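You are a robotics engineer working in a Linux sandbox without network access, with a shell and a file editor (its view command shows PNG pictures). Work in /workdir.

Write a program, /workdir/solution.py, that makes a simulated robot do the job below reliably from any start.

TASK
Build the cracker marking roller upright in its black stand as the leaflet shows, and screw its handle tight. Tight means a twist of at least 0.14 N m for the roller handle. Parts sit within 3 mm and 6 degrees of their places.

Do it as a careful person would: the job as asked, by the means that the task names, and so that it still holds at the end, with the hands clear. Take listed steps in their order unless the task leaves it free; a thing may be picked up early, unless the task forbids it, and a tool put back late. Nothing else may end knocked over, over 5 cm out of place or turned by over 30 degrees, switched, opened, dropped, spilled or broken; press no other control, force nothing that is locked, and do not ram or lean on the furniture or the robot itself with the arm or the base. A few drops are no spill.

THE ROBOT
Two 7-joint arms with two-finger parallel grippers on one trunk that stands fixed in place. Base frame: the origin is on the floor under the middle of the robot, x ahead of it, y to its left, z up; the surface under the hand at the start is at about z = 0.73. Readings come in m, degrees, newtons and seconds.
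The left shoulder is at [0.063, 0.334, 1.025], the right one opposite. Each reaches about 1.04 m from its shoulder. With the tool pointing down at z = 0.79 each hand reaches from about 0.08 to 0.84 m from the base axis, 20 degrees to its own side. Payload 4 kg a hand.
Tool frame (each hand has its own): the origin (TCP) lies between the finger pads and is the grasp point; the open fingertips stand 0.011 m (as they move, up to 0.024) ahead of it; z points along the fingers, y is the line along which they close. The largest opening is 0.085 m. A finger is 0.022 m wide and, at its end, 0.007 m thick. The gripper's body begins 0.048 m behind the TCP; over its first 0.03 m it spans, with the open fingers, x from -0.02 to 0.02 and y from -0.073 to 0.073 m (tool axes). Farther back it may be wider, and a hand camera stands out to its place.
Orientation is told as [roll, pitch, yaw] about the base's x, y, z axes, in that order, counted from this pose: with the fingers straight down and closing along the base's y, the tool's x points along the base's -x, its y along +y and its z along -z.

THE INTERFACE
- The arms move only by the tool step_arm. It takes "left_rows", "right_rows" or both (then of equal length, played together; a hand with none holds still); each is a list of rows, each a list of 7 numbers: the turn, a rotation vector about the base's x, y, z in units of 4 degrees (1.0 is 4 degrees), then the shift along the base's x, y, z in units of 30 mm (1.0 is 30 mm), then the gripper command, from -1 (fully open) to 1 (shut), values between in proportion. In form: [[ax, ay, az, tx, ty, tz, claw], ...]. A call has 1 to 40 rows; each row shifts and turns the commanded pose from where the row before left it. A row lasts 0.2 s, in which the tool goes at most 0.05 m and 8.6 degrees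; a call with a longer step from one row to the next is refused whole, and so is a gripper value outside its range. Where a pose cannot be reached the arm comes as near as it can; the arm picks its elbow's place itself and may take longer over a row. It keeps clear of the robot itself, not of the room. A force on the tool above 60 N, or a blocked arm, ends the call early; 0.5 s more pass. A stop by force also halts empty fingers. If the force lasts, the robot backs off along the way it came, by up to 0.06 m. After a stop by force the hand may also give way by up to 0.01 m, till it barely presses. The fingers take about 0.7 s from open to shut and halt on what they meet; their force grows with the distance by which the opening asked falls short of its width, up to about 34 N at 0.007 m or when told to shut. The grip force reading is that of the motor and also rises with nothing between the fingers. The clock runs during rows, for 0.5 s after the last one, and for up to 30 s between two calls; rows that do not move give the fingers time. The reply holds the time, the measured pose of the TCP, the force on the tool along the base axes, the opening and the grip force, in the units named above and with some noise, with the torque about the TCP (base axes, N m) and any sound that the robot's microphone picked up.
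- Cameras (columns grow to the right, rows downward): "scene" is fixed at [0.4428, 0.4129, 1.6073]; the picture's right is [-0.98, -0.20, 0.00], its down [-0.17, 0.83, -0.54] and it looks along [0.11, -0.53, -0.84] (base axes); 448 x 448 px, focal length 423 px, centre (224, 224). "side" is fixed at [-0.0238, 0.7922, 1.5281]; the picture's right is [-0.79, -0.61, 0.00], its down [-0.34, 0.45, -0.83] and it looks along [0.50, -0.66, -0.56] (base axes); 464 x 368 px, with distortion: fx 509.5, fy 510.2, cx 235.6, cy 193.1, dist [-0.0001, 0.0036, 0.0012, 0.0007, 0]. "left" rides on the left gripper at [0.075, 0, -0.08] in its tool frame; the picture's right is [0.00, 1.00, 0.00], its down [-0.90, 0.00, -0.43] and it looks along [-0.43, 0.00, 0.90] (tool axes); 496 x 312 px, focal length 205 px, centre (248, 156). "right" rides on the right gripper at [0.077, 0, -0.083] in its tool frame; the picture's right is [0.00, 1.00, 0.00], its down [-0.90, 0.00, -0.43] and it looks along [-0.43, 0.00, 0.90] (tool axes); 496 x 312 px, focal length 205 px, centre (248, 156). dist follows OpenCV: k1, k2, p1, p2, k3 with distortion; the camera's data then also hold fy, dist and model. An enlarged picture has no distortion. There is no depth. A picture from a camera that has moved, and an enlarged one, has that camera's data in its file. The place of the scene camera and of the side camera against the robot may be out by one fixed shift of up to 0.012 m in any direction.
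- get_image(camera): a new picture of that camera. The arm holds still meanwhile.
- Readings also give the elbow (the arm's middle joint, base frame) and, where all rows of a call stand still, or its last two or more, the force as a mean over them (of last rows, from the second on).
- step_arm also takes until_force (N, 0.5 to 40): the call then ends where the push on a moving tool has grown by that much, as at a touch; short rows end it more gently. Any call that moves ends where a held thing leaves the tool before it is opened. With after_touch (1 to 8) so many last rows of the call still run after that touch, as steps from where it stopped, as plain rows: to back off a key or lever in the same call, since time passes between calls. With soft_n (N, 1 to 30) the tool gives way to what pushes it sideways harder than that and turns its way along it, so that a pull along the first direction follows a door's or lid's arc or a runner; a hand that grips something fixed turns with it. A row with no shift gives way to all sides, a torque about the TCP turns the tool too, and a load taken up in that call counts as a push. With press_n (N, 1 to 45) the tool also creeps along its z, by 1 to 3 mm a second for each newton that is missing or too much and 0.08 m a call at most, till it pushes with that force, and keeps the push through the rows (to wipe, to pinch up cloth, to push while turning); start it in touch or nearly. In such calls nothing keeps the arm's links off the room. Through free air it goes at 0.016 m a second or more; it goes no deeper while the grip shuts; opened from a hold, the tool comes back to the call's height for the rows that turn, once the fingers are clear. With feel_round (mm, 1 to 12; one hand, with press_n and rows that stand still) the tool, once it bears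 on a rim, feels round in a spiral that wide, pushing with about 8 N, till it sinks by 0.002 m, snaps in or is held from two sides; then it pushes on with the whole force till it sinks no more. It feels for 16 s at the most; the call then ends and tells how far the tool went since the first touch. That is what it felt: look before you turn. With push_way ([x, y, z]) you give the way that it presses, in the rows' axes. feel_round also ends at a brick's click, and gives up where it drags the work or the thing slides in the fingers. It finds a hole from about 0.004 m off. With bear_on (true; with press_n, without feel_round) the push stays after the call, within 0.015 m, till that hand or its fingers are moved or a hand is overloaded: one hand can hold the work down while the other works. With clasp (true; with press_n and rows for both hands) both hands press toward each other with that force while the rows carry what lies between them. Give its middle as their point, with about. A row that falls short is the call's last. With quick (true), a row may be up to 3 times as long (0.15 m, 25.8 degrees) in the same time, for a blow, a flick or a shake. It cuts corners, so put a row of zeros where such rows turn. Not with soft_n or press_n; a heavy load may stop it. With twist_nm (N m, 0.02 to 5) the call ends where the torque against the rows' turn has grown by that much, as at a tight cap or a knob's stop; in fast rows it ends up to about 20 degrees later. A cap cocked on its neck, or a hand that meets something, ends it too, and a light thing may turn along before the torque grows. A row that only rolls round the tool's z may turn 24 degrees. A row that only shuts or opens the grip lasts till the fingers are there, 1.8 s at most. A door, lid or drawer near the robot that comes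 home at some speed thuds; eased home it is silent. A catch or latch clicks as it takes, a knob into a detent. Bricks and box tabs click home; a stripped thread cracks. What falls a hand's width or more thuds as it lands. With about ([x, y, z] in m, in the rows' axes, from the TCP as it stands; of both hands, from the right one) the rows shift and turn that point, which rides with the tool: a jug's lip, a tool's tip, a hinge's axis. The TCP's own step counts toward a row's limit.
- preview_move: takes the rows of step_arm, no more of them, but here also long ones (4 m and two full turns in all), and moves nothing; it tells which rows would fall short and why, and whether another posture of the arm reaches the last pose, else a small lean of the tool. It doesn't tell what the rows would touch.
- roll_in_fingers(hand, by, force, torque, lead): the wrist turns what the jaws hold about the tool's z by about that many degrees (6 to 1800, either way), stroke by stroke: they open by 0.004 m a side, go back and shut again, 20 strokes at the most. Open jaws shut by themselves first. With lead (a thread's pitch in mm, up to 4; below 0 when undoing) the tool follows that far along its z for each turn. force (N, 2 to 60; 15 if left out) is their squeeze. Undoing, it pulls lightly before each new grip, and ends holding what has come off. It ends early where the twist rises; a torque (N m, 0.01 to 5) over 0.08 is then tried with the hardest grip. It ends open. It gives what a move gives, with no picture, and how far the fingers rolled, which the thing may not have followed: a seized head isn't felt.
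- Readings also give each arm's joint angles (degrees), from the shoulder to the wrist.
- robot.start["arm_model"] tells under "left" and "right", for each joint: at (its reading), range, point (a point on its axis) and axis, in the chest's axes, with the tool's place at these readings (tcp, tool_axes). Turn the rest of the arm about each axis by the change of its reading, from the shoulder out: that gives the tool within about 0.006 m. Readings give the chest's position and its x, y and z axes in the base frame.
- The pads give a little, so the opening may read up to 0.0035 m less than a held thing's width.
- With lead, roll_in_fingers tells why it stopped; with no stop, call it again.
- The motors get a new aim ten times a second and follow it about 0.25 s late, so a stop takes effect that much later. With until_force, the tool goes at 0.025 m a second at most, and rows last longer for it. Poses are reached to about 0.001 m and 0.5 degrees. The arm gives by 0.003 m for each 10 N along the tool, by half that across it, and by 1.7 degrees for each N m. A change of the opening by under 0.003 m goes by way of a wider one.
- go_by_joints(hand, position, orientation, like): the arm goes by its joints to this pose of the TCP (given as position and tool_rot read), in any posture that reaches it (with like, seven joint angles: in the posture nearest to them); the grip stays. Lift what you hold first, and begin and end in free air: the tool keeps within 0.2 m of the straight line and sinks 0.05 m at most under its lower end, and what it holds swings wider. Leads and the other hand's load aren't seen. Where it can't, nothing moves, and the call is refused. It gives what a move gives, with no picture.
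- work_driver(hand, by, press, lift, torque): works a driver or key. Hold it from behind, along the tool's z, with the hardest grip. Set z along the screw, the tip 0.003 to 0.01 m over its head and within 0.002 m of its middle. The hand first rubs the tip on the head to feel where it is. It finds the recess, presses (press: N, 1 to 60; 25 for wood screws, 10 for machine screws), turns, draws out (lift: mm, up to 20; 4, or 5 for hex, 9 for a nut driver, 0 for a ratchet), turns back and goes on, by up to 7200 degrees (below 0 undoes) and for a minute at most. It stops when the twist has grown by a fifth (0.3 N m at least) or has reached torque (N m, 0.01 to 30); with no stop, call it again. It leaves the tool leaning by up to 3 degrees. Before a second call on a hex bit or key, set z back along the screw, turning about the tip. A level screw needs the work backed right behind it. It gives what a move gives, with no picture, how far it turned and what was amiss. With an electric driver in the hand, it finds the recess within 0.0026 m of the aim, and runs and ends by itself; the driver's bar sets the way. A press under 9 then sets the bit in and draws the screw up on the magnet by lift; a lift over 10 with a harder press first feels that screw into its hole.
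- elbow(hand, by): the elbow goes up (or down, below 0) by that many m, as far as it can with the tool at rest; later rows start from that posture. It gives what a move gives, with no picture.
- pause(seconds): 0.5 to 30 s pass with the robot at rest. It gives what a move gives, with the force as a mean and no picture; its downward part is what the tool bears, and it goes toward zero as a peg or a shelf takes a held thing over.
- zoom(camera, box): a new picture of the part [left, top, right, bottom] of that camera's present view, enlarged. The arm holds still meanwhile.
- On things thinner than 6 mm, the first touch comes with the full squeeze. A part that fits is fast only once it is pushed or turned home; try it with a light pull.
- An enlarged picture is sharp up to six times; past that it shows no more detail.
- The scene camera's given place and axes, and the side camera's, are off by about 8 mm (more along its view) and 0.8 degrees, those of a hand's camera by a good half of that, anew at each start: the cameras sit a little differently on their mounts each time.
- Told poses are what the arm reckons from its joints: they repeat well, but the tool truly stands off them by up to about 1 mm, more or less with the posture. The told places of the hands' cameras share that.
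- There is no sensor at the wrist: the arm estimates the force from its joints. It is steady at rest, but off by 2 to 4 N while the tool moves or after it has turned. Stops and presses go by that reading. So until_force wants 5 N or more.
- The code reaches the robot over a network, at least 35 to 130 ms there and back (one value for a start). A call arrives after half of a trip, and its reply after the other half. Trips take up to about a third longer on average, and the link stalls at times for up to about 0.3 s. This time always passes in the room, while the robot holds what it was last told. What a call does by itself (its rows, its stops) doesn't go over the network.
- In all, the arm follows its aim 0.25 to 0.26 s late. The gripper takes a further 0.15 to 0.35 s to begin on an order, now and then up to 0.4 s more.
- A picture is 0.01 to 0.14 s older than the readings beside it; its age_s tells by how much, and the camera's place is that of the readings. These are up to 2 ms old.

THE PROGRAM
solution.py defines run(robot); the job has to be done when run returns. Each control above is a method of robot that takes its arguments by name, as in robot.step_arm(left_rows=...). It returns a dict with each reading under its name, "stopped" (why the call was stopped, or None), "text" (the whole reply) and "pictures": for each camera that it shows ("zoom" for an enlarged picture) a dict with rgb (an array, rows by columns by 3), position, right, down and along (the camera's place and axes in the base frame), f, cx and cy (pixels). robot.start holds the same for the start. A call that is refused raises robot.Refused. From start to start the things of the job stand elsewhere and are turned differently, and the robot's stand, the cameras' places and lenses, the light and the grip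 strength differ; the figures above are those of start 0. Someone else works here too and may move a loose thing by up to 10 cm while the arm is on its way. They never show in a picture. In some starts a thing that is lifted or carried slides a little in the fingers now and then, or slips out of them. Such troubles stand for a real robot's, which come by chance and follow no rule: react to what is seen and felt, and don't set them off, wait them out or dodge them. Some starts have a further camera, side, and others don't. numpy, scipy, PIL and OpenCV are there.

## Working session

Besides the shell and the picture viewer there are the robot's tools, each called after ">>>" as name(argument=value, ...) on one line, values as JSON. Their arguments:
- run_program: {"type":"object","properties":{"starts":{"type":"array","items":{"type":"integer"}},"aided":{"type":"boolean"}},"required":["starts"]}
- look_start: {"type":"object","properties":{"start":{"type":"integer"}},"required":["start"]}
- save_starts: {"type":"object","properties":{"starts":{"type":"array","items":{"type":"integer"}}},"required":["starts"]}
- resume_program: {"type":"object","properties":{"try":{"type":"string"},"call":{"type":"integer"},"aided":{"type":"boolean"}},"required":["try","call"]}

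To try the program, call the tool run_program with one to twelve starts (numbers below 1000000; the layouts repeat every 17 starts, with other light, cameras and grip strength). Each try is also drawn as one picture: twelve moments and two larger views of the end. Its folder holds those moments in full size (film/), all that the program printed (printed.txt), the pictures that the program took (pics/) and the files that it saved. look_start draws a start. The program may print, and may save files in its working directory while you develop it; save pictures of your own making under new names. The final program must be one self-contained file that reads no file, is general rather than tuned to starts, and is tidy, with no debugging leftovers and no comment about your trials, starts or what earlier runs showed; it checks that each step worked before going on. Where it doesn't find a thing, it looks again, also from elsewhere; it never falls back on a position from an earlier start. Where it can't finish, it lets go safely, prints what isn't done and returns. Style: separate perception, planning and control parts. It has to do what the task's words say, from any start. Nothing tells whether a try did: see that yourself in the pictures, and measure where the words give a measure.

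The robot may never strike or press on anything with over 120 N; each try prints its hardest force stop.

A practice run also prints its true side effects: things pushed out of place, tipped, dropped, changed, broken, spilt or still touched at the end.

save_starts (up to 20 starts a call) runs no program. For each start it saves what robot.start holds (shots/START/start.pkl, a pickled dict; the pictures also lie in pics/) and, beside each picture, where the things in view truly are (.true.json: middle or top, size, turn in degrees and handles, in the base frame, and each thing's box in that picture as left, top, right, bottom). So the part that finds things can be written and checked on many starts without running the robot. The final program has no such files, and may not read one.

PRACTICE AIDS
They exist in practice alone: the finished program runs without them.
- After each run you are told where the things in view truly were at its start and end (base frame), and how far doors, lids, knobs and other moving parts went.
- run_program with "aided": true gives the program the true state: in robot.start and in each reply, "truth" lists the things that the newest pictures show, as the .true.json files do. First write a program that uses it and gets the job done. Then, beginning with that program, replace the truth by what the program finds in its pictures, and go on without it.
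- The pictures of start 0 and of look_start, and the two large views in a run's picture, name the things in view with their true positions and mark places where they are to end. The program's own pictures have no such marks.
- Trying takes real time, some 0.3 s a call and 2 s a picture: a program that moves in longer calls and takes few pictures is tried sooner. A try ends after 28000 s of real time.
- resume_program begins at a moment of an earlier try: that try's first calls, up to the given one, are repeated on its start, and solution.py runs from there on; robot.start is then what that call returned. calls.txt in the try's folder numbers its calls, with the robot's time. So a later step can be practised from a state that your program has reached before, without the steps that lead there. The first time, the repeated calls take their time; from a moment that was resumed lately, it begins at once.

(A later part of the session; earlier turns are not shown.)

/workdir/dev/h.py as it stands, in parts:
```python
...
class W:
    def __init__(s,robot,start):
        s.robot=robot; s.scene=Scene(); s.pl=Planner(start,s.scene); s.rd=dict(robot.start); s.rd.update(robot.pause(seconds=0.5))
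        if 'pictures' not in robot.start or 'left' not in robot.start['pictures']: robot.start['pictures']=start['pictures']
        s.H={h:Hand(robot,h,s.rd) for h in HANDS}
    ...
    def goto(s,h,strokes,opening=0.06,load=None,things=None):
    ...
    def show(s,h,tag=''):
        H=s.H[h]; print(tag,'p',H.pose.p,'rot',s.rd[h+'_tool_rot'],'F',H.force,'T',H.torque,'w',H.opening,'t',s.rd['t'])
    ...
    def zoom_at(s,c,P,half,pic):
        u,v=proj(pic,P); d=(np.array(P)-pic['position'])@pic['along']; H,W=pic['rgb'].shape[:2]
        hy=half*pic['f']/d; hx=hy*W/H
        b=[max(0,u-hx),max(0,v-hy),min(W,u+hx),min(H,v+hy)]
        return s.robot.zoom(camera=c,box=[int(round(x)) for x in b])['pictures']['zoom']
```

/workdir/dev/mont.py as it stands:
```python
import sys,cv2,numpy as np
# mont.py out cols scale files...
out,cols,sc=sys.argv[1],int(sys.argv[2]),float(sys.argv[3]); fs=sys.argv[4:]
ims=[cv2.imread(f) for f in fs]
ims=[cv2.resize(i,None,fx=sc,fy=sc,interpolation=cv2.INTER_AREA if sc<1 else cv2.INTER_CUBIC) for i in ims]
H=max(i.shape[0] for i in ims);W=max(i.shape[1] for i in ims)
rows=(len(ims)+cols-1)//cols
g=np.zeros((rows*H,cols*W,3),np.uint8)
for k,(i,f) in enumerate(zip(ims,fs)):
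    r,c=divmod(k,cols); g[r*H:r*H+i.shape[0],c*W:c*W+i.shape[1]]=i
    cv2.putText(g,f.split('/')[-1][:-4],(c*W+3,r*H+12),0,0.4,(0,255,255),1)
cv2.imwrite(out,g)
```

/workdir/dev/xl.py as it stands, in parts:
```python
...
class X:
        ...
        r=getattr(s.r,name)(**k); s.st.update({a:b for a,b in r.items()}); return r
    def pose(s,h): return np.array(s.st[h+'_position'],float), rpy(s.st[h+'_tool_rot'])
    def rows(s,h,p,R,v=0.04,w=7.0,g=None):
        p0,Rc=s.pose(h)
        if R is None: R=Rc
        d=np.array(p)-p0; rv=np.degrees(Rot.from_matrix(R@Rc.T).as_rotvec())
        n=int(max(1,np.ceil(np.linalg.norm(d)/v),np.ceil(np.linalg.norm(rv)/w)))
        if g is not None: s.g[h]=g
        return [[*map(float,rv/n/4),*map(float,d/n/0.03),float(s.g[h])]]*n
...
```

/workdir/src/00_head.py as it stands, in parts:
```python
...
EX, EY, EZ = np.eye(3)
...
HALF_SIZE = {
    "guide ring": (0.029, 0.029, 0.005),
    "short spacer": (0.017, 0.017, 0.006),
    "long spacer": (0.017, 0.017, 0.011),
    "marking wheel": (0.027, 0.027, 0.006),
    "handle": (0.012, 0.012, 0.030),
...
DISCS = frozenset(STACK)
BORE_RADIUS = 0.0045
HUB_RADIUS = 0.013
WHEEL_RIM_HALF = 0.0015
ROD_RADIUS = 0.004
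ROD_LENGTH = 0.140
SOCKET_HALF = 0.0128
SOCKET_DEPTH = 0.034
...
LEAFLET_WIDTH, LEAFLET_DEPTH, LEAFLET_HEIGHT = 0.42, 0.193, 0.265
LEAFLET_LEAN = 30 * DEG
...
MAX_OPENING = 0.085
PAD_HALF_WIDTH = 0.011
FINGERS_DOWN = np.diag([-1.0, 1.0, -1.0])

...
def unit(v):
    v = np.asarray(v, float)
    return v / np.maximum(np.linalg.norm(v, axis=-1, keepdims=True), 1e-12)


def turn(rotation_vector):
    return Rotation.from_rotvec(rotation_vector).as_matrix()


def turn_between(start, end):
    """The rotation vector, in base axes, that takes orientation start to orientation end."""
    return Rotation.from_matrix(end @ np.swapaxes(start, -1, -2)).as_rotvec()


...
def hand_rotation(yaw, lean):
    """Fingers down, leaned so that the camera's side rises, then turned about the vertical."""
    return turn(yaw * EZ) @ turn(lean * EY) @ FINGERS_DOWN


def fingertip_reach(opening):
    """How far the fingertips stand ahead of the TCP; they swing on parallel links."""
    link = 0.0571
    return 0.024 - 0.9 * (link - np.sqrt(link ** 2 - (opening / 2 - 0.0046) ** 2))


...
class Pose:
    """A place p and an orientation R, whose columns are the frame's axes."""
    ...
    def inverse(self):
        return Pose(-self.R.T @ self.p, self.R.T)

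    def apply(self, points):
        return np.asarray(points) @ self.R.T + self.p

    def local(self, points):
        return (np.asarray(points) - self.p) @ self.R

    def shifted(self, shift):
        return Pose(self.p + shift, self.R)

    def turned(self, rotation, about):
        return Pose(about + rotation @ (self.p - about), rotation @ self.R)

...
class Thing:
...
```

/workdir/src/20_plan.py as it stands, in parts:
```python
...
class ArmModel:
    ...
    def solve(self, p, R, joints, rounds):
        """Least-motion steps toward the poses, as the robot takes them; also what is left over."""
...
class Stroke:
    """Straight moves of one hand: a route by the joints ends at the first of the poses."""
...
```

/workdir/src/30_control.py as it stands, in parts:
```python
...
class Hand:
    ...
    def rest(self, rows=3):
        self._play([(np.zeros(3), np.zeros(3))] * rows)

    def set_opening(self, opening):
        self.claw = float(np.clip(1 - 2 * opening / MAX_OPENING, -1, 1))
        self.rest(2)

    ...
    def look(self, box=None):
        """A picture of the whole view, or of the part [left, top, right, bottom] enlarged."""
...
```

>>> resume_program(try="012_start1", call=167, aided=true)

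```text
start 1: the program ran to its end; ended at 435 s after 67 calls; force stops 0; side effects: none; picture: runs/015_start1/film.png
truly, at the start (base frame, m): roller stand middle [0.563, -0.112, 0.76], turned 99.0 degrees; roller axle middle [0.38, -0.12, 0.752], turned 99.0 degrees; guide ring middle [0.346, -0.386, 0.745], turned -71.0 degrees; short spacer middle [0.353, 0.027, 0.746], turned -141.0 degrees; marking wheel middle [0.431, 0.13, 0.746], turned 124.0 degrees; long spacer middle [0.525, -0.294, 0.751], turned 82.0 degrees; marking wheel middle [0.536, -0.368, 0.746], turned 142.0 degrees; long spacer middle [0.452, -0.058, 0.751], turned -114.0 degrees; marking wheel middle [0.53, 0.069, 0.746], turned 71.0 degrees; short spacer middle [0.54, -0.457, 0.746], turned -15.0 degrees; guide ring middle [0.624, 0.131, 0.745], turned -31.0 degrees; roller handle middle [0.386, -0.253, 0.77], turned -13.0 degrees; grey prep board middle [0.48, -0.11, 0.735], turned -90.0 degrees
truly, at the end (base frame, m): roller stand middle [0.563, -0.112, 0.76], turned 99.0 degrees; roller axle middle [0.563, -0.112, 0.846], turned -83.0 degrees; guide ring middle [0.564, -0.112, 0.924], turned 59.0 degrees; short spacer middle [0.562, -0.112, 0.822], turned -140.0 degrees; marking wheel middle [0.563, -0.112, 0.846], turned 125.0 degrees; long spacer middle [0.563, -0.112, 0.863], turned 79.0 degrees; marking wheel middle [0.563, -0.112, 0.901], turned 140.0 degrees; long spacer middle [0.563, -0.112, 0.884], turned -116.0 degrees; marking wheel middle [0.563, -0.112, 0.834], turned 70.0 degrees; short spacer middle [0.564, -0.112, 0.913], turned -23.0 degrees; guide ring middle [0.563, -0.111, 0.811], turned -34.0 degrees; roller handle middle [0.563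, -0.112, 0.961], turned 57.0 degrees; grey prep board middle [0.48, -0.11, 0.735], turned -90.0 degrees; leaflet middle [0.795, -0.172, 0.863], turned -79.0 degrees; cream cloth middle [0.707, 0.4, 0.739], its own corners [[0.584, 0.305, 0.731], [0.591, 0.456, 0.731], [0.829, 0.501, 0.731], [0.828, 0.34, 0.731]], 43% lying open
soft 0.024 6.6
0 None 180 0.024 6.9 [0.7 0.4 1.5] [ 0.28  0.   -0.22] [ 0.5628 -0.112   0.9927] 291.9
  regrip 0.024 7.3 [ -4.  48. -62.  66.  41.  87.  10.] [('stand', 99.0, 0.74, 0), ('axle', -83.0, 0.746, 0), ('handle', -120.0, 0.936, 0)]
1 None 180 0.024 7.3 [ 0.8  0.  -0.1] [ 0.32 -0.1  -0.18] [ 0.5634 -0.1117  0.9919] 308.5
  regrip 0.024 8.2 [ -6.  53. -75.  66.  51.  93.   4.] 
2 None 180 0.024 7.7 [-0.1  0.4  2.2] [ 0.31 -0.19 -0.35] [ 0.5631 -0.1118  0.9928] 325.2
  regrip 0.024 7.3 [ -6.  54. -76.  66.  52.  94.   3.] 
3 None 180 0.024 7.6 [0.1 0.2 0.7] [ 0.24 -0.06 -0.36] [ 0.563  -0.1121  0.9928] 341.6
  regrip 0.024 7.8 [ -6.  55. -79.  66.  54.  95.   2.] [('stand', 99.0, 0.74, 0), ('axle', -83.0, 0.746, 0), ('handle', 60.0, 0.934, 0)]
4 None 180 0.024 7.9 [ 0.6 -0.2  0. ] [ 0.31  0.11 -0.27] [ 0.5632 -0.1119  0.9919] 360.7
  regrip 0.024 7.8 [ -6.  56. -80.  66.  55.  95.   2.] 
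5 None 180 0.024 7.8 [ 1.  -0.7 -0.9] [ 0.22  0.06 -0.22] [ 0.5635 -0.1121  0.9921] 377.6
  regrip 0.024 7.5 [ -7.  57. -82.  66.  56.  97.   1.] 
6 None 180 0.024 7.7 [ 0.3 -0.6  0.8] [ 0.39  0.22 -0.22] [ 0.5629 -0.1116  0.992 ] 393.4
  regrip 0.024 8.0 [ -7.  58. -83.  66.  58.  98.   1.] [('stand', 99.0, 0.74, 0), ('axle', -83.0, 0.746, 0), ('handle', -120.0, 0.932, 0)]
7 stopped in row 4 (right hand): the torque grew by the amount asked; the commanded pose is now the measured one 17 0.024 7.1 [-0.1  0.5 -0.7] [-0.04 -0.13 -0.02] [ 0.5631 -0.1126  0.9927] 404.7
7 None 180 0.0244 7.6 [ 0.3 -1.5  1.7] [ 0.53 -0.03  0.05] [ 0.5633 -0.1118  0.992 ] 415.4
  regrip 0.0244 10.1 [ -7.  58. -84.  66.  58.  98.   0.] 
8 stopped in row 3 (right hand): the torque grew by the amount asked; the commanded pose is now the measured one 5 0.0248 10.5 [-0.1 -0.2 -0.6] [ 0.09 -0.11  0.35] [ 0.563  -0.1119  0.9929] 426.3
0.0248 11.1 [('stand', 99.0, 0.74, 0), ('axle', -83.0, 0.746, 0), ('handle', 57.0, 0.931, 0)]
twist 0.33666666666666667 -0.013333333333333334 0.35 [('stand', 99.0, 0.74, 0), ('axle', -83.0, 0.746, 0), ('handle', 57.0, 0.931, 0)]
2.7, 65.9, 57.1, 97.0, -4.8]
right_elbow: [0.406, -0.382, 1.258]
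right joints allow a turn about the tool's z of: [190.0, -180.0]
chest position: [-0.0001, 0.0001, 1.0248]
chest axes: [[1.0, 0.0, 0.0], [0.0, 1.0, 0.0], [0.0, 0.0, 1.0]]
hardest press of base, trunk or arm so far: 31 N
stops so far: 2
```

```bash
cd /workdir; cat runs/015_start1/printed.txt | sed 's/np.float64//g; s/stopped in row/stop/; s/(right hand): //' | cut -c1-260 | head -60
```

```text
soft 0.024 6.6
0 None 180 0.024 6.9 [0.7 0.4 1.5] [ 0.28  0.   -0.22] [ 0.5628 -0.112   0.9927] 291.9
  regrip 0.024 7.3 [ -4.  48. -62.  66.  41.  87.  10.] [('stand', 99.0, 0.74, 0), ('axle', -83.0, 0.746, 0), ('handle', -120.0, 0.936, 0)]
1 None 180 0.024 7.3 [ 0.8  0.  -0.1] [ 0.32 -0.1  -0.18] [ 0.5634 -0.1117  0.9919] 308.5
  regrip 0.024 8.2 [ -6.  53. -75.  66.  51.  93.   4.] 
2 None 180 0.024 7.7 [-0.1  0.4  2.2] [ 0.31 -0.19 -0.35] [ 0.5631 -0.1118  0.9928] 325.2
  regrip 0.024 7.3 [ -6.  54. -76.  66.  52.  94.   3.] 
3 None 180 0.024 7.6 [0.1 0.2 0.7] [ 0.24 -0.06 -0.36] [ 0.563  -0.1121  0.9928] 341.6
  regrip 0.024 7.8 [ -6.  55. -79.  66.  54.  95.   2.] [('stand', 99.0, 0.74, 0), ('axle', -83.0, 0.746, 0), ('handle', 60.0, 0.934, 0)]
4 None 180 0.024 7.9 [ 0.6 -0.2  0. ] [ 0.31  0.11 -0.27] [ 0.5632 -0.1119  0.9919] 360.7
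  regrip 0.024 7.8 [ -6.  56. -80.  66.  55.  95.   2.] 
5 None 180 0.024 7.8 [ 1.  -0.7 -0.9] [ 0.22  0.06 -0.22] [ 0.5635 -0.1121  0.9921] 377.6
  regrip 0.024 7.5 [ -7.  57. -82.  66.  56.  97.   1.] 
6 None 180 0.024 7.7 [ 0.3 -0.6  0.8] [ 0.39  0.22 -0.22] [ 0.5629 -0.1116  0.992 ] 393.4
  regrip 0.024 8.0 [ -7.  58. -83.  66.  58.  98.   1.] [('stand', 99.0, 0.74, 0), ('axle', -83.0, 0.746, 0), ('handle', -120.0, 0.932, 0)]
7 stop 4 the torque grew by the amount asked; the commanded pose is now the measured one 17 0.024 7.1 [-0.1  0.5 -0.7] [-0.04 -0.13 -0.02] [ 0.5631 -0.1126  0.9927] 404.7
7 None 180 0.0244 7.6 [ 0.3 -1.5  1.7] [ 0.53 -0.03  0.05] [ 0.5633 -0.1118  0.992 ] 415.4
  regrip 0.0244 10.1 [ -7.  58. -84.  66.  58.  98.   0.] 
8 stop 3 the torque grew by the amount asked; the commanded pose is now the measured one 5 0.0248 10.5 [-0.1 -0.2 -0.6] [ 0.09 -0.11  0.35] [ 0.563  -0.1119  0.9929] 426.3
0.0248 11.1 [('stand', 99.0, 0.74, 0), ('axle', -83.0, 0.746, 0), ('handle', 57.0, 0.931, 0)]
twist 0.33666666666666667 -0.013333333333333334 0.35 [('stand', 99.0, 0.74, 0), ('axle', -83.0, 0.746, 0), ('handle', 57.0, 0.931, 0)]
2.7, 65.9, 57.1, 97.0, -4.8]
right_elbow: [0.406, -0.382, 1.258]
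right joints allow a turn about the tool's z of: [190.0, -180.0]
chest position: [-0.0001, 0.0001, 1.0248]
chest axes: [[1.0, 0.0, 0.0], [0.0, 1.0, 0.0], [0.0, 0.0, 1.0]]
hardest press of base, trunk or arm so far: 31 N
stops so far: 2
```

```bash
cd /workdir; python3 dev/mont.py /tmp/m.png 3 1 runs/008_start0/pics/01[5-8]_zoom.png runs/008_start0/pics/008_left.png runs/008_start0/pics/012_left.png runs/006_start1/pics/0{31,50,68}_zoom.png; cat runs/008_start0/solution.py
```

```text
import sys,os; sys.path.insert(0,'/workdir/dev')
from xl import *; from kin import *
def eul(R): return [float(a) for a in Rot.from_matrix(R@R0).as_euler('xyz',degrees=True)]
def run(robot):
    x=X(robot); K={h:Kin(robot.start,h) for h in('left','right')}
    def gj(h,p,R,seed):
        q,e=K[h].ik(np.array(p),R,np.radians(seed)); t=x.st['t']
        try:
            r=x.call('go_by_joints',hand=h,position=list(p),orientation=eul(R),like=[float(a) for a in np.degrees(q[0])])
        except robot.Refused as ex: print('REF',ex); return
        print(h,'like',np.degrees(q[0]).round(1),e.round(4),'got',r[h+'_joint angles'],'err',((x.pose(h)[0]-p)*1000).round(1),'dt %.1f'%(r['t']-t),r['stopped'],[k for k in r['text'].split('\n') if not k.startswith(('left_','right_','t:','chest'))])
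    gj('right',[0.4,-0.25,0.95],ori(-20),[-10,30,-50,100,20,60,140])
    gj('right',[0.4,-0.25,0.95],ori(180),[30,30,30,100,-20,60,0])
    gj('right',[0.35,-0.15,0.9],ori(180),[60,30,30,100,-20,60,0])
    gj('left',[0.45,0.2,1.1],ori(90,47),[-20,30,-50,100,0,40,70])
    gj('left',[0.55,0.1,1.15],ori(90,110),[-33,53,-25,114,-74,95,159])
    x.img('left')
    gj('left',[0.55,0.1,1.35],ori(90,110),[-33,33,-25,114,-74,95,159])
    x.img('left')
    gj('left',[0.45,0.2,1.3],ori(120,110),[-33,33,-25,114,-74,95,159])
    x.img('left')
    gj('left',[0.45,0.12,1.1],ori(0),[14,19,-22,74,7,87,144])
    x.img('left')
    x.call('zoom',camera='left',box=[93,0,403,195])
    x.call('zoom',camera='left',box=[110,185,210,248])
    x.call('zoom',camera='left',box=[290,185,390,248])
    x.call('zoom',camera='left',box=[120,180,380,280])
```

View /tmp/m.png

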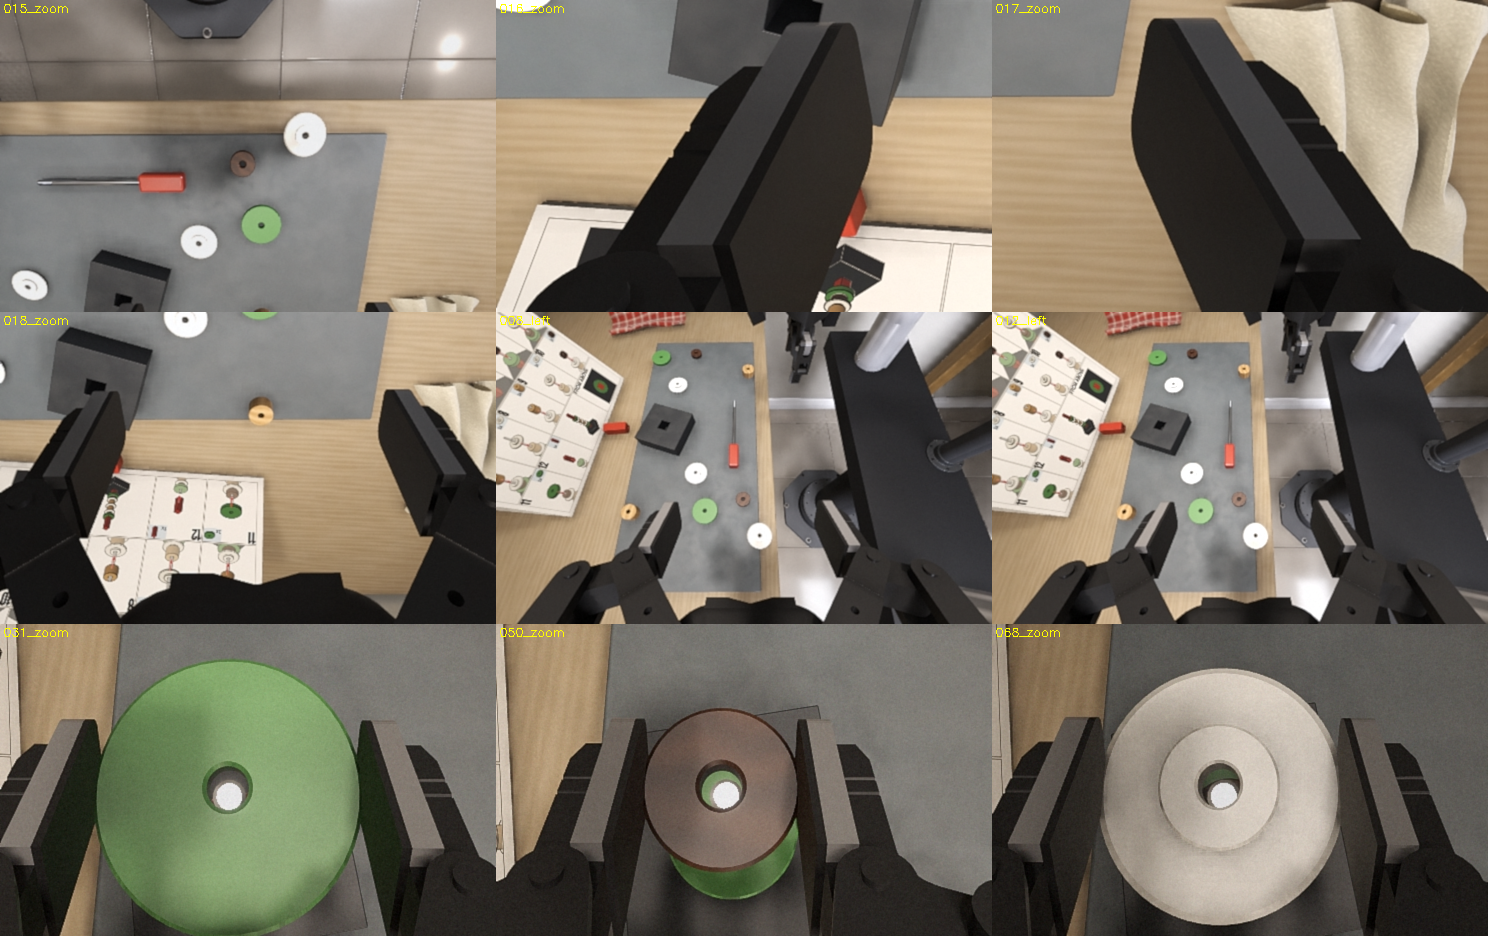

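```bash
cd /workdir; cat > src/10_pictures.py <<'E'
# ======================================================================================
# Perception: pictures, and the edges that known shapes show in them
# ======================================================================================

def sample(image, pixels):
    """The image's values at any array of (column, row) places."""
    flat = np.asarray(pixels, np.float32).reshape(-1, 2)
    padded = np.pad(flat, ((0, -len(flat) % 256), (0, 0))).reshape(-1, 256, 2)
    values = cv2.remap(image, padded, None, cv2.INTER_LINEAR, borderMode=cv2.BORDER_REPLICATE)
    return values.reshape(-1, *image.shape[2:])[:len(flat)].reshape(pixels.shape[:-1] + image.shape[2:])


def told_eye(raw):
    axes = np.column_stack([raw["right"], raw["down"], raw["along"]])
    return Pose(np.array(raw["position"], float), Rotation.from_matrix(axes).as_matrix())


class HandCamera:
    """A hand's camera: where it is told to sit in the tool frame, and where it truly sits."""

    def __init__(self, raw, tool):
        self.told_mount = self.mount = tool.inverse() @ told_eye(raw)
        self.f, self.centre = raw["f"], np.array([raw["cx"], raw["cy"]])
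        self.size = np.array(raw["rgb"].shape[1::-1])
        self.white = np.zeros(3, np.float32)    # the logarithm of its colour cast

    def box_around(self, point, radius):
        """The part of the view to enlarge for a ball given in the tool frame."""
        seen = self.mount.local(point)
        middle = self.centre + self.f * seen[:2] / seen[2]
        half_height = self.f * radius * np.linalg.norm(seen) / seen[2] ** 2
        half = np.clip(half_height / self.size[1], 0.085, 0.5) * self.size
        middle = np.clip(middle, half, self.size - half)
        return np.round([*(middle - half), *(middle + half)])


class Picture:
    """One image of a hand's camera. Points given in the camera's frame are called 'seen'."""

    def __init__(self, raw, camera, blockers):
        self.camera = camera
        self.tool = told_eye(raw) @ camera.told_mount.inverse()
        self.f, self.centre = raw["f"], np.array([raw["cx"], raw["cy"]]) - 0.5
        self.rgb = np.asarray(raw["rgb"], np.float32)
        self.size = np.array(self.rgb.shape[1::-1])
        self.log = np.log(self.rgb + 10)
        self._directions = {}
        self._blocked_from = np.full(self.rgb.shape[:2], 10, np.float32)
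        seen = camera.mount.local(blockers[:, :3])
        for k in np.argsort(-seen[:, 2]):
            if seen[k, 2] > 0.03:
                middle = tuple(int(v) for v in self.pixels(seen[k]))
                radius = int(self.f * (blockers[k, 3] + 0.002) / seen[k, 2])
                cv2.circle(self._blocked_from, middle, radius, float(seen[k, 2]), -1)

    @property
    def eye(self):
        return self.tool @ self.camera.mount

    def pixels(self, seen):
        return self.centre + self.f * seen[..., :2] / np.maximum(seen[..., 2:], 0.01)

    def shows(self, seen):
        """Which points lie within the picture and are not hidden by the hand or its load."""
        pixels = self.pixels(seen)
        inside = np.all((pixels > 2) & (pixels < self.size - 3), -1)
        column, row = np.moveaxis(np.clip(pixels, 0, self.size - 1).astype(int), -1, 0)
        return inside & (seen[..., 2] > 0.02) & (seen[..., 2] < self._blocked_from[row, column])

    def normals(self, seen, tangents):
        along = unit(self.pixels(seen + 1e-3 * tangents) - self.pixels(seen))
        return np.stack([-along[..., 1], along[..., 0]], -1)

    def colours(self, points):
        """Brightness, redness and blueness (logarithms) at points, and which of them show."""
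        seen = self.eye.local(points)
        red, green, blue = np.moveaxis(sample(self.log, self.pixels(seen)) - self.camera.white, -1, 0)
        return np.stack([(red + green + blue) / 3, red - green, blue - green], -1), self.shows(seen)

    def _gradients(self, image, blur):
        """Steps in brightness and in colour, across the columns and across the rows."""
        mix = np.array([[0.33, 0.34, 0.33], [1.2, -1.2, 0], [0, -1.2, 1.2]], np.float32)
        smooth = cv2.GaussianBlur(image @ mix.T, (0, 0), blur) * (2.5 * np.hypot(blur, 0.8) / 8)
        return cv2.Sobel(smooth, cv2.CV_32F, 1, 0), cv2.Sobel(smooth, cv2.CV_32F, 0, 1)

    def agreement(self, pixels, normals, blur):
        """Near 1 where a clear edge lies across the normal, 0 on plain ground, below 0 along it."""
        level = max(0, round(2 * np.log2(blur / 0.8)))
        if level not in self._directions:
            gx, gy = self._gradients(self.log, 0.8 * 2 ** (level / 2))
            xx, yy, xy = (gx * gx).sum(-1), (gy * gy).sum(-1), (gx * gy).sum(-1)
            self._directions[level] = np.dstack([xx - yy, 2 * xy]) / (xx + yy + 0.12 ** 2)[..., None]
        doubled = np.stack([normals[..., 0] ** 2 - normals[..., 1] ** 2,
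                            2 * normals[..., 0] * normals[..., 1]], -1)
        return (sample(self._directions[level], pixels) * doubled).sum(-1)

    def nearest_edges(self, pixels, normals, reach):
        """How far along each normal the most likely edge lies, and how clear it is (0 to 1)."""
        if "steps" not in self._directions:
            self._directions["steps"] = self._gradients(np.sqrt(self.rgb + 10) / 6, 0.8)
        offsets = np.arange(-2 * reach - 1, 2 * reach + 1.1, 0.5)
        places = pixels[:, None] + offsets[:, None] * normals[:, None]
        gx, gy = (sample(image, places) for image in self._directions["steps"])
        nx, ny = normals[:, None, :1], normals[:, None, 1:]
        across = np.linalg.norm(gx * nx + gy * ny, axis=-1)
        along = np.linalg.norm(gy * nx - gx * ny, axis=-1)
        before, at, after = across[:, :-2], across[:, 1:-1], across[:, 2:]
        clear = (at > before) * (at >= after) * at ** 2 / (at ** 2 + 4 * along[:, 1:-1] ** 2 + 0.15 ** 2)
        best = np.arange(len(pixels)), np.argmax(clear * np.exp(-(offsets[1:-1] / reach) ** 2 / 2), 1)
        between = (before - after)[best] / np.minimum((before - 2 * at + after)[best], -1e-6) / 4
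        return offsets[1:-1][best[1]] + np.clip(between, -0.25, 0.25), clear[best]


# A shape is a function from the eye's place, in the shape's frame, to the edges that it then
# shows: rows of a point, the edge's direction there, and a weight.

CREASE = 0.4    # an edge between two faces of one thing counts for less than its outline


def line_edge(start, end, weight=1.0, spacing=0.003):
    start, end = np.array(start, float), np.array(end, float)
    count = max(1, round(np.linalg.norm(end - start) / spacing))
    points = start + (np.arange(count)[:, None] + 0.5) / count * (end - start)
    return np.c_[points, np.tile([*unit(end - start), weight], (count, 1))]


def circle_edge(radius, z, weight=1.0):
    angles = np.linspace(0, 2 * np.pi, max(14, round(2 * np.pi * radius / 0.003)), endpoint=False)
    cos, sin, one = np.cos(angles), np.sin(angles), np.ones(len(angles))
    return np.c_[radius * cos, radius * sin, z * one, -sin, cos, 0 * one, weight * one]


def cylinder_edges(radius, low, high, eye):
    edges = []
    for z, cap_shows in ((high, eye[2] > high), (low, eye[2] < low)):
        rim = circle_edge(radius, z)
        side_shows = rim[:, :2] @ eye[:2] > radius ** 2
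        rim[:, 6] = np.where(side_shows != cap_shows, 1, CREASE * side_shows)
        edges.append(rim)
    distance = np.hypot(*eye[:2])
    if distance > 1.5 * radius and high - low > 0.005:
        for angle in np.arctan2(eye[1], eye[0]) + np.array([-1, 1]) * np.arccos(radius / distance):
            x, y = radius * np.cos(angle), radius * np.sin(angle)
            edges.append(line_edge((x, y, low), (x, y, high), np.hypot(*unit(eye)[:2])))
    return np.vstack(edges)


def box_edges(half, eye, rounding=0.0, spacing=0.003):
    core, edges = np.array(half) - rounding, []
    for k, along in enumerate(np.eye(3)):
        first, second = np.delete(np.eye(3), k, 0)
        for a, b in ((first, second), (first, -second), (-first, second), (-first, -second)):
            middle = (a + b) * core
            shows = [(eye - middle) @ face > 0 for face in (a, b)]
            if any(shows):
                outward = unit(a + b if all(shows) else np.cross(along, eye - middle))
                middle = middle + rounding * outward * np.sign(outward @ (a + b))
                ends = middle + np.outer((-1, 1), along * (core[k] - 0.001))
                edges.append(line_edge(*ends, CREASE if all(shows) else 1, spacing))
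    return np.vstack(edges)


def disc_shape(kind):
    radius, _, half = HALF_SIZE[kind]

    def edges(eye):
        face = np.sign(eye[2]) * (half - CHAMFER)
        bore = circle_edge(BORE_RADIUS + 0.0003, face, min(1.0, 2 * abs(unit(eye)[2])))
        if kind == "marking wheel":
            rim = cylinder_edges(radius, -WHEEL_RIM_HALF, WHEEL_RIM_HALF, eye)
            return np.vstack([rim, circle_edge(HUB_RADIUS, face, 0.15), bore])
        return np.vstack([cylinder_edges(radius, -abs(face), abs(face), eye), bore])
    return edges


def handle_shape(eye):
    return box_edges(HALF_SIZE["handle"], eye, GRIP_ROUNDING)


def rod_shape(eye, start=HALF_SIZE["axle"][2]):
    edges = cylinder_edges(ROD_RADIUS, start, HALF_SIZE["axle"][2] + ROD_LENGTH - CHAMFER, eye)
    edges[:, 6] *= np.where(np.abs(edges[:, 5]) > 0.5, 0.5, 0.2)
    return edges


def axle_shape(eye):
    return np.vstack([handle_shape(eye), rod_shape(eye)])


def socket_shape(eye):
    top = HALF_SIZE["stand"][2]
    corners = SOCKET_HALF * np.array([(1, 1), (-1, 1), (-1, -1), (1, -1), (1, 1)])
    return np.vstack([line_edge((*a, top), (*b, top)) for a, b in zip(corners, corners[1:])])


def stand_shape(eye):
    return np.vstack([box_edges(HALF_SIZE["stand"], eye, spacing=0.006), socket_shape(eye)])


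def board_shape(eye):
    edges = box_edges(HALF_SIZE["board"], eye, spacing=0.015)
    return edges[(edges[:, 6] == 1) & (np.abs(edges[:, 5]) < 0.5)]


def leaflet_shape(eye):
    side = LEAFLET_WIDTH / 2 * EY
    up = 0.6 * LEAFLET_HEIGHT * np.array([np.tan(LEAFLET_LEAN), 0, 1])
    return np.vstack([line_edge(a, b, spacing=0.01)
                      for a, b in ((-side, side), (side, side + up), (-side, up - side))])


def pads_shape(opening):
    """The finger pads in the tool frame, as the hand's own camera sees them."""
    tip, x = fingertip_reach(opening), PAD_HALF_WIDTH
    edges = []
    for inner, outer in np.outer((1, -1), (opening / 2, opening / 2 + PAD_THICKNESS)):
        edges += [line_edge((-x, inner, tip - 0.007), (-x, inner, tip - 0.034), 1, 0.0015),
                  line_edge((0.006, inner, tip), (-0.006, inner, tip), 1, 0.001),
                  line_edge((x, outer, tip - 0.005), (x, outer, tip - 0.034), 1, 0.0015),
                  line_edge((x, inner, tip - PAD_LENGTH), (x, outer, tip - PAD_LENGTH), CREASE, 0.001),
                  line_edge((0.0105, inner, tip - 0.0015), (0.0105, outer, tip - 0.0015), 1, 0.001)]
    return lambda eye: np.vstack(edges)


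SHAPES = {"handle": handle_shape, "axle": axle_shape, "stand": stand_shape, "board": board_shape,
          **{kind: disc_shape(kind) for kind in DISCS}}


def edges_in_view(shape, seen_pose):
    """A shape's edge points, directions and weights for a pose given in a camera's frame."""
    edges = shape(seen_pose.inverse().p)
    edges = edges[edges[:, 6] > 0]
    return edges[:, :3], edges[:, 3:6], edges[:, 6]


def support(shape, pose, pictures, shifts=np.zeros((1, 3)), step=0.0007):
    """How well the pictures show the shape at this pose, for each shift: 1 at best, 0 if not at all.

    A shape of which less than half is in view gets less.
    """
    agreed, shown, whole = np.zeros(len(shifts)), np.zeros(len(shifts)), 0
    for picture in pictures:
        eye = picture.eye
        seen_pose = eye.inverse() @ pose
        points, tangents, weights = edges_in_view(shape, seen_pose)
        seen = seen_pose.apply(points) + (shifts @ eye.R)[:, None]
        weights, whole = weights * picture.shows(seen), max(whole, weights.sum())
        if weights.any():
            normals = picture.normals(seen_pose.apply(points), tangents @ seen_pose.R.T)
            blur = 0.5 * step * picture.f / np.median(seen[0, :, 2])
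            agreed += (weights * picture.agreement(picture.pixels(seen), normals, max(blur, 0.8))).sum(1)
            shown += weights.sum(1)
    return agreed / np.maximum(shown, 0.5 * whole)


def shift_grid(reach, step):
    """Shifts up to reach = (x, y, z), a step apart."""
    lines = [step * np.arange(-round(r / step), round(r / step) + 1) for r in reach]
    return np.stack(np.meshgrid(*lines), -1).reshape(-1, 3)


def search(shape, poses, pictures, reach, step):
    """Shift each pose to where the pictures support it best; gives (support, pose), best first."""
    shifts, found = shift_grid(reach, step), []
    for pose in poses:
        scores = support(shape, pose, pictures, shifts, step)
        found.append((scores.max(), pose.shifted(shifts[scores.argmax()])))
    return sorted(found, key=lambda entry: -entry[0])


def fit_edges(sightings, spread, reach):
    """The numbers x that best lay shapes on the pictures' edges.

    sightings(x) lists (picture, shape, the shape's pose in that camera's frame). Each number is
    expected within its spread of 0, and each edge at first within reach of where x = 0 puts it.
    """
    spread = np.asarray(spread, float)
    free, x = np.flatnonzero(spread), np.zeros(len(spread))
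    for share in (1, 0.7, 0.5, 0.35, 0.25, 0.25):
        nudged = [sightings(x + 0.01 * spread * (np.arange(len(x)) == k)) for k in free]
        slopes, misses, weights = [np.zeros((0, len(free)))], [[]], [[]]
        for n, (picture, shape, pose) in enumerate(sightings(x)):
            points, tangents, weight = edges_in_view(shape, pose)
            shown = picture.shows(pose.apply(points))
            if shown.sum() < 4:
                continue
            points, seen = points[shown], pose.apply(points[shown])
            pixels, normals = picture.pixels(seen), picture.normals(seen, tangents[shown] @ pose.R.T)
            scale = picture.f / np.median(seen[:, 2])
            offsets, clear = picture.nearest_edges(pixels, normals, max(1.2, share * reach * scale))
            noise = max(0.5, 0.5 * share * reach * scale, 0.0003 * scale)
            moved = np.array([picture.pixels(other[n][2].apply(points)) for other in nudged])
            slopes.append(((moved - pixels) * normals).sum(-1).T / (0.01 * noise))
            misses.append(offsets / noise)
            weights.append(0.3 * weight[shown] * clear)
        slopes, misses, weights = (np.concatenate(part) for part in (slopes, misses, weights))
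        step = np.zeros(len(free))
        for softness in (16, 4, 2, 2):
            trusted = slopes.T * weights / (1 + (misses - slopes @ step) ** 2 / softness)
            step = np.linalg.solve(trusted @ slopes + np.eye(len(free)),
                                   trusted @ misses - x[free] / spread[free])
        x[free] += step * spread[free]
    return x


def refine(shape, pose, pictures, spread, reach=0.003):
    """Fit a pose to the edges; spread tells how far it may shift along and turn about its own axes."""
    views = [picture.eye.inverse() @ pose for picture in pictures]
    x = fit_edges(lambda x: [(picture, shape, view.nudged(x)) for picture, view in zip(pictures, views)],
                  spread, reach)
    return pose.nudged(x)


E
python3 - <<'E'
import re
s=open('/workdir/src/00_head.py').read()
s=s.replace("WHEEL_RIM_HALF = 0.0015\n","WHEEL_RIM_HALF = 0.001\nCHAMFER = 0.0006\nGRIP_ROUNDING = 0.002\n")
s=s.replace("PAD_HALF_WIDTH = 0.011\n","PAD_HALF_WIDTH, PAD_LENGTH, PAD_THICKNESS = 0.011, 0.0375, 0.007\n")
s=s.replace("    def turned(self, rotation, about):","""    def nudged(self, x):
        \"\"\"Shifted along its own axes by x[:3] and turned about them by x[3:].\"\"\"
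        return self @ Pose(x[:3], turn(x[3:]))

    def turned(self, rotation, about):""")
s=s.replace("""    return Rotation.from_rotvec(rotation_vector).as_matrix()""","""    return Rotation.from_rotvec(rotation_vector).as_matrix()""")
open('/workdir/src/00_head.py','w').write(s)
E
cat > dev/p.py <<'E'
import glob,json,pickle,time,sys,os
for _f in sorted(glob.glob('/workdir/src/[012]*.py')): exec(compile(open(_f).read(),_f,'exec'))
np.set_printoptions(precision=4,suppress=True,linewidth=200)
def load(f):
    p={k:(np.array(v) if isinstance(v,list) else v) for k,v in json.load(open(f[:-4]+'.json')).items()}
    p['rgb']=cv2.imread(f)[...,::-1].copy(); return p
NAME={'roller stand':'stand','roller axle':'axle','roller handle':'handle','grey prep board':'board'}
def truth(s):
    out={}
    for f in glob.glob('/workdir/shots/%d/pics/*.true.json'%(s%17)):
        for t in json.load(open(f))['things']:
            if 'size' in t: out[(t['name'],tuple(t['centre']))]=dict(t,kind=NAME.get(t['name'],t['name']))
    return list(out.values())
MOUNT={}
def camera(h):
    st=pickle.load(open('/workdir/shots/0/start.pkl','rb'))
    return HandCamera(st['pictures'][h],Pose(np.array(st[h+'_position']),FINGERS_DOWN))
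def draw(pic,items,scale=1):
    im=cv2.resize(pic.rgb[...,::-1].astype(np.uint8),None,fx=scale,fy=scale,interpolation=cv2.INTER_CUBIC)
    for shape,pose in items:
        sp=pic.eye.inverse()@pose; P,T,Wt=edges_in_view(shape,sp); seen=sp.apply(P)
        for (u,v),ok in zip((pic.pixels(seen)+0.5)*scale-0.5,pic.shows(seen)):
            if abs(u)<5000 and abs(v)<5000: cv2.circle(im,(int(u*8),int(v*8)),6,(255,0,255) if ok else (255,255,0),-1,cv2.LINE_AA,3)
    return im
def mont(ims,cols,out='/tmp/m.png'):
    H=max(i.shape[0] for i in ims);W=max(i.shape[1] for i in ims)
    g=np.zeros(((len(ims)+cols-1)//cols*H,cols*W,3),np.uint8)
    for k,i in enumerate(ims):
        r,c=divmod(k,cols); g[r*H:r*H+i.shape[0],c*W:c*W+i.shape[1]]=i
    cv2.imwrite(out,g)
NOB=np.zeros((0,4))
E
cat > /tmp/t1.py <<'E'
exec(open('/workdir/dev/p.py').read())
ims=[]
for f in ['runs/008_start0/pics/016_zoom.png','runs/008_start0/pics/017_zoom.png','runs/008_start0/pics/018_zoom.png']:
    if not ims: cam=camera('left'); pics=[]
    pics.append(Picture(load(f),cam,NOB)); ims.append(0)
sh=pads_shape(0.085); tool=pics[0].tool
t=time.time()
s,pose=search(sh,[tool],pics[2:],(0.008,)*3,0.002)[0]; print(s,tool.local(pose.p),time.time()-t)
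pose=refine(sh,pose,pics,[0.003]*3+[0.005]*3,0.0015); print(tool.local(pose.p),np.degrees(turn_between(tool.R,pose.R)),support(sh,pose,pics),time.time()-t)
mont([draw(p,[(sh,pose)],1.5) for p in pics[:2]],2)
E
python3 /tmp/t1.py
```

```text
Traceback (most recent call last):
  File "/tmp/t1.py", line 8, in <module>
    s,pose=search(sh,[tool],pics[2:],(0.008,)*3,0.002)[0]; print(s,tool.local(pose.p),time.time()-t)
           ~~~~~~^^^^^^^^^^^^^^^^^^^^^^^^^^^^^^^^^^^^^
  File "/workdir/src/10_pictures.py", line 266, in search
    scores = support(shape, pose, pictures, shifts, step)
  File "/workdir/src/10_pictures.py", line 251, in support
    agreed += (weights * picture.agreement(picture.pixels(seen), normals, max(blur, 0.8))).sum(1)
                         ~~~~~~~~~~~~~~~~~^^^^^^^^^^^^^^^^^^^^^^^^^^^^^^^^^^^^^^^^^^^^^^^
  File "/workdir/src/10_pictures.py", line 90, in agreement
    gx, gy = self._gradients(self.log, 0.8 * 2 ** (level / 2))
             ~~~~~~~~~~~~~~~^^^^^^^^^^^^^^^^^^^^^^^^^^^^^^^^^^
  File "/workdir/src/10_pictures.py", line 84, in _gradients
    return cv2.Sobel(smooth, cv2.CV_32F, 1, 0), cv2.Sobel(smooth, cv2.CV_32F, 0, 1)
           ~~~~~~~~~^^^^^^^^^^^^^^^^^^^^^^^^^^
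cv2.error: OpenCV(4.12.0) /io/opencv/modules/imgproc/src/filter.simd.hpp:3096: error: (-213:The function/feature is not implemented) Unsupported combination of buffer format (=22), and destination format (=21) in function 'getLinearColumnFilter'
```

View /tmp/m.png

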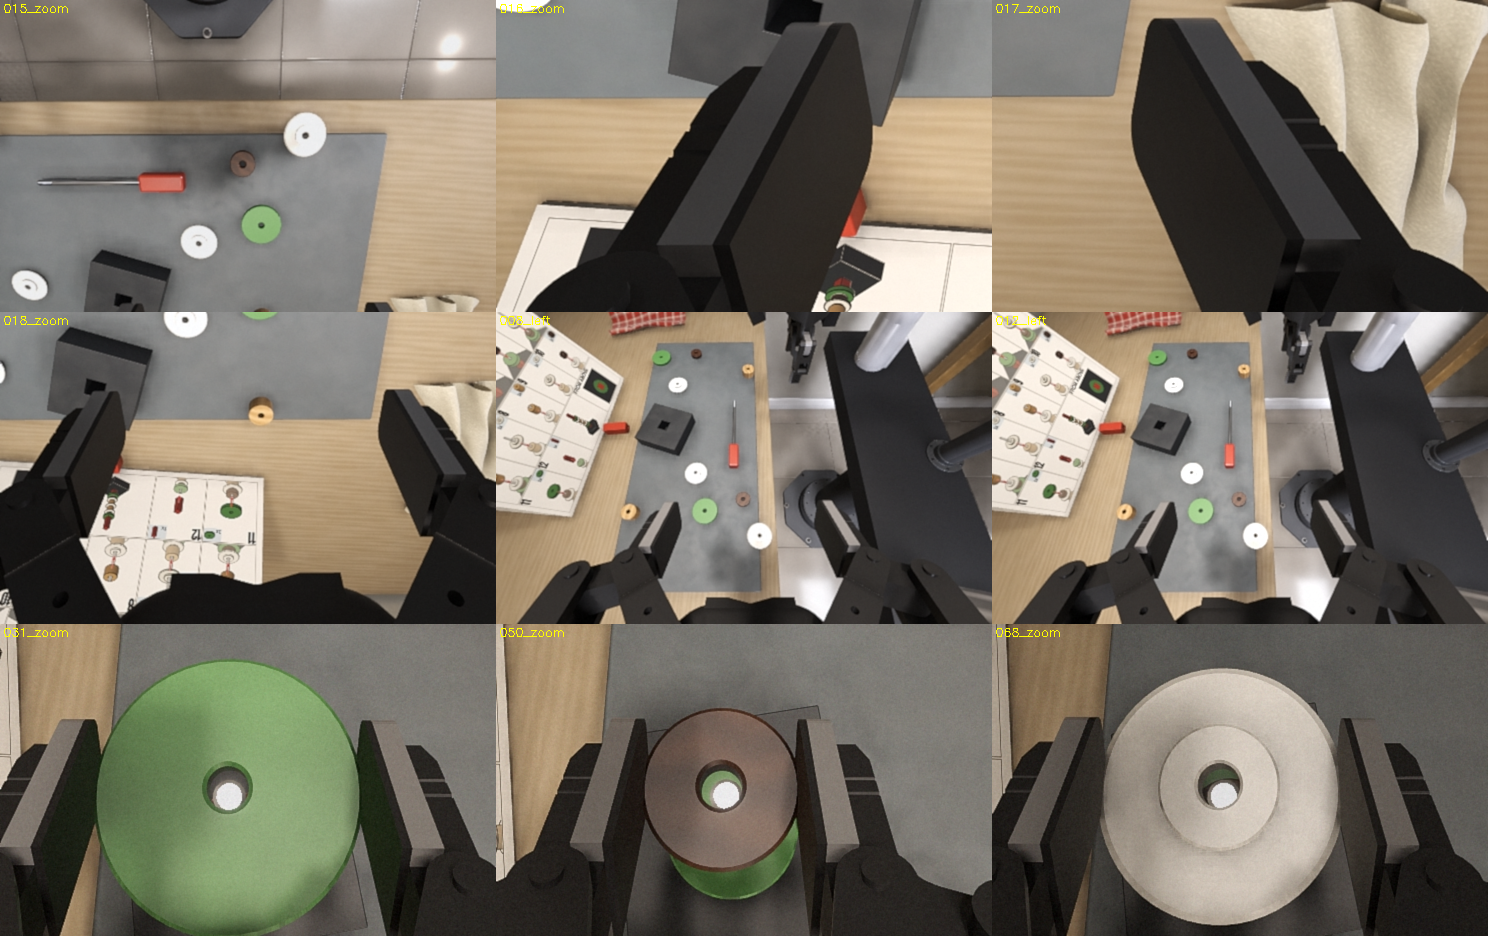

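```bash
cd /workdir; sed -i 's/(2.5 \* np.hypot(blur, 0.8) \/ 8)/float(2.5 * np.hypot(blur, 0.8) \/ 8)/' src/10_pictures.py; python3 /tmp/t1.py
```

```text
0.7197294378404051 [-0.004  0.002  0.008] 0.03951287269592285
[-0.0057  0.0027  0.012 ] [-0.0779 -0.1709  0.2447] [0.8167] 0.110931396484375
```

View /tmp/m.png

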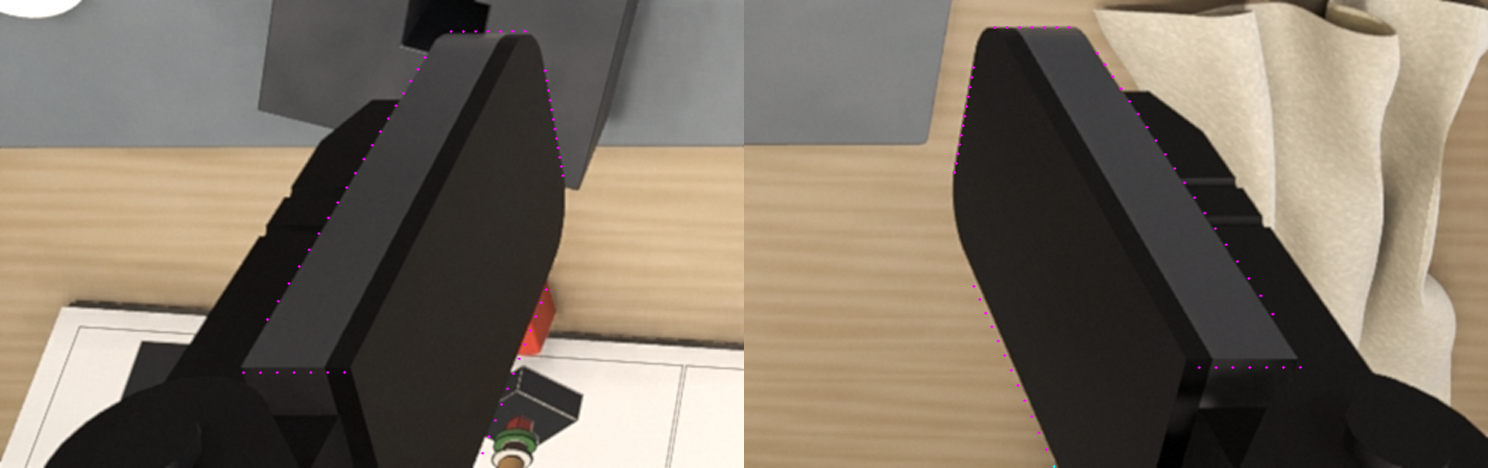

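```bash
cd /workdir; cat > solution.py <<'E'
exec(open('/workdir/dev/h.py').read())
def run(robot):
    w=W(robot,robot.start); sc=w.scene
    sc.board=Thing('board',Pose(np.array([0.48,-0.11,0.735])))
    sc.stand=Thing('stand',Pose(np.array([0.563,-0.112,0.76]),turn(99*DEG*EZ)))
    sc.leaflet=Pose(np.array([0.70,-0.16,0.73]))
    sc.loose=[Thing('handle',Pose(np.array([0.386,-0.253,0.77]),turn(-13*DEG*EZ)))]
    log=[]
    for h,C in (('right',np.array([0.536,-0.368,0.746])),('left',np.array([0.53,0.069,0.746]))):
        H=w.H[h]; pic=H.look()
        for yaw,lean,d in [(180,0,(0,0,.05)),(230,0,(0.03,0.02,.08)),(280,0,(0,0,.05)),(260,40,(0,0,.04)),(220,45,(0.02,-0.02,.08)),(180,50,(0,0,.05)),(140,45,(0.02,0.02,.08)),(100,40,(0,0,.04)),(80,0,(0,0,.05)),(130,0,(0.03,-0.02,.08)),(180,-20,(0.05,0,.07))]:
            R=hand_rotation(yaw*DEG,lean*DEG); P=Pose(C-R@(np.array(d)+[0,0,0.03]),R)
            try: w.goto(h,[Stroke([P])],0.085)
            except Exception as e: print(h,yaw,lean,e); continue
            H.rest(2)
            fake=dict(pic,position=P.apply([0.076,0,-0.081]),right=R@[0,1,0],down=R@[-.903,0,-.429],along=R@[-.429,0,.903])
            w.zoom_at(h,C,0.045,fake); log.append((h,'mark',C))
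            if (yaw,lean)==(180,0):
                for o in (0.085,0.05,0.02):
                    H.set_opening(o); H.rest(3); H.look([135,170,361,290]); log.append((h,'pads',H.opening))
                H.set_opening(0.085)
        w.goto(h,[Stroke([Pose(np.array([0.42,0.35 if h=='left' else -0.4,1.0]),hand_rotation(np.pi,0))])],0.085)
    pickle.dump(log,open('log.pkl','wb'))
E
```

```text
(no output)
```

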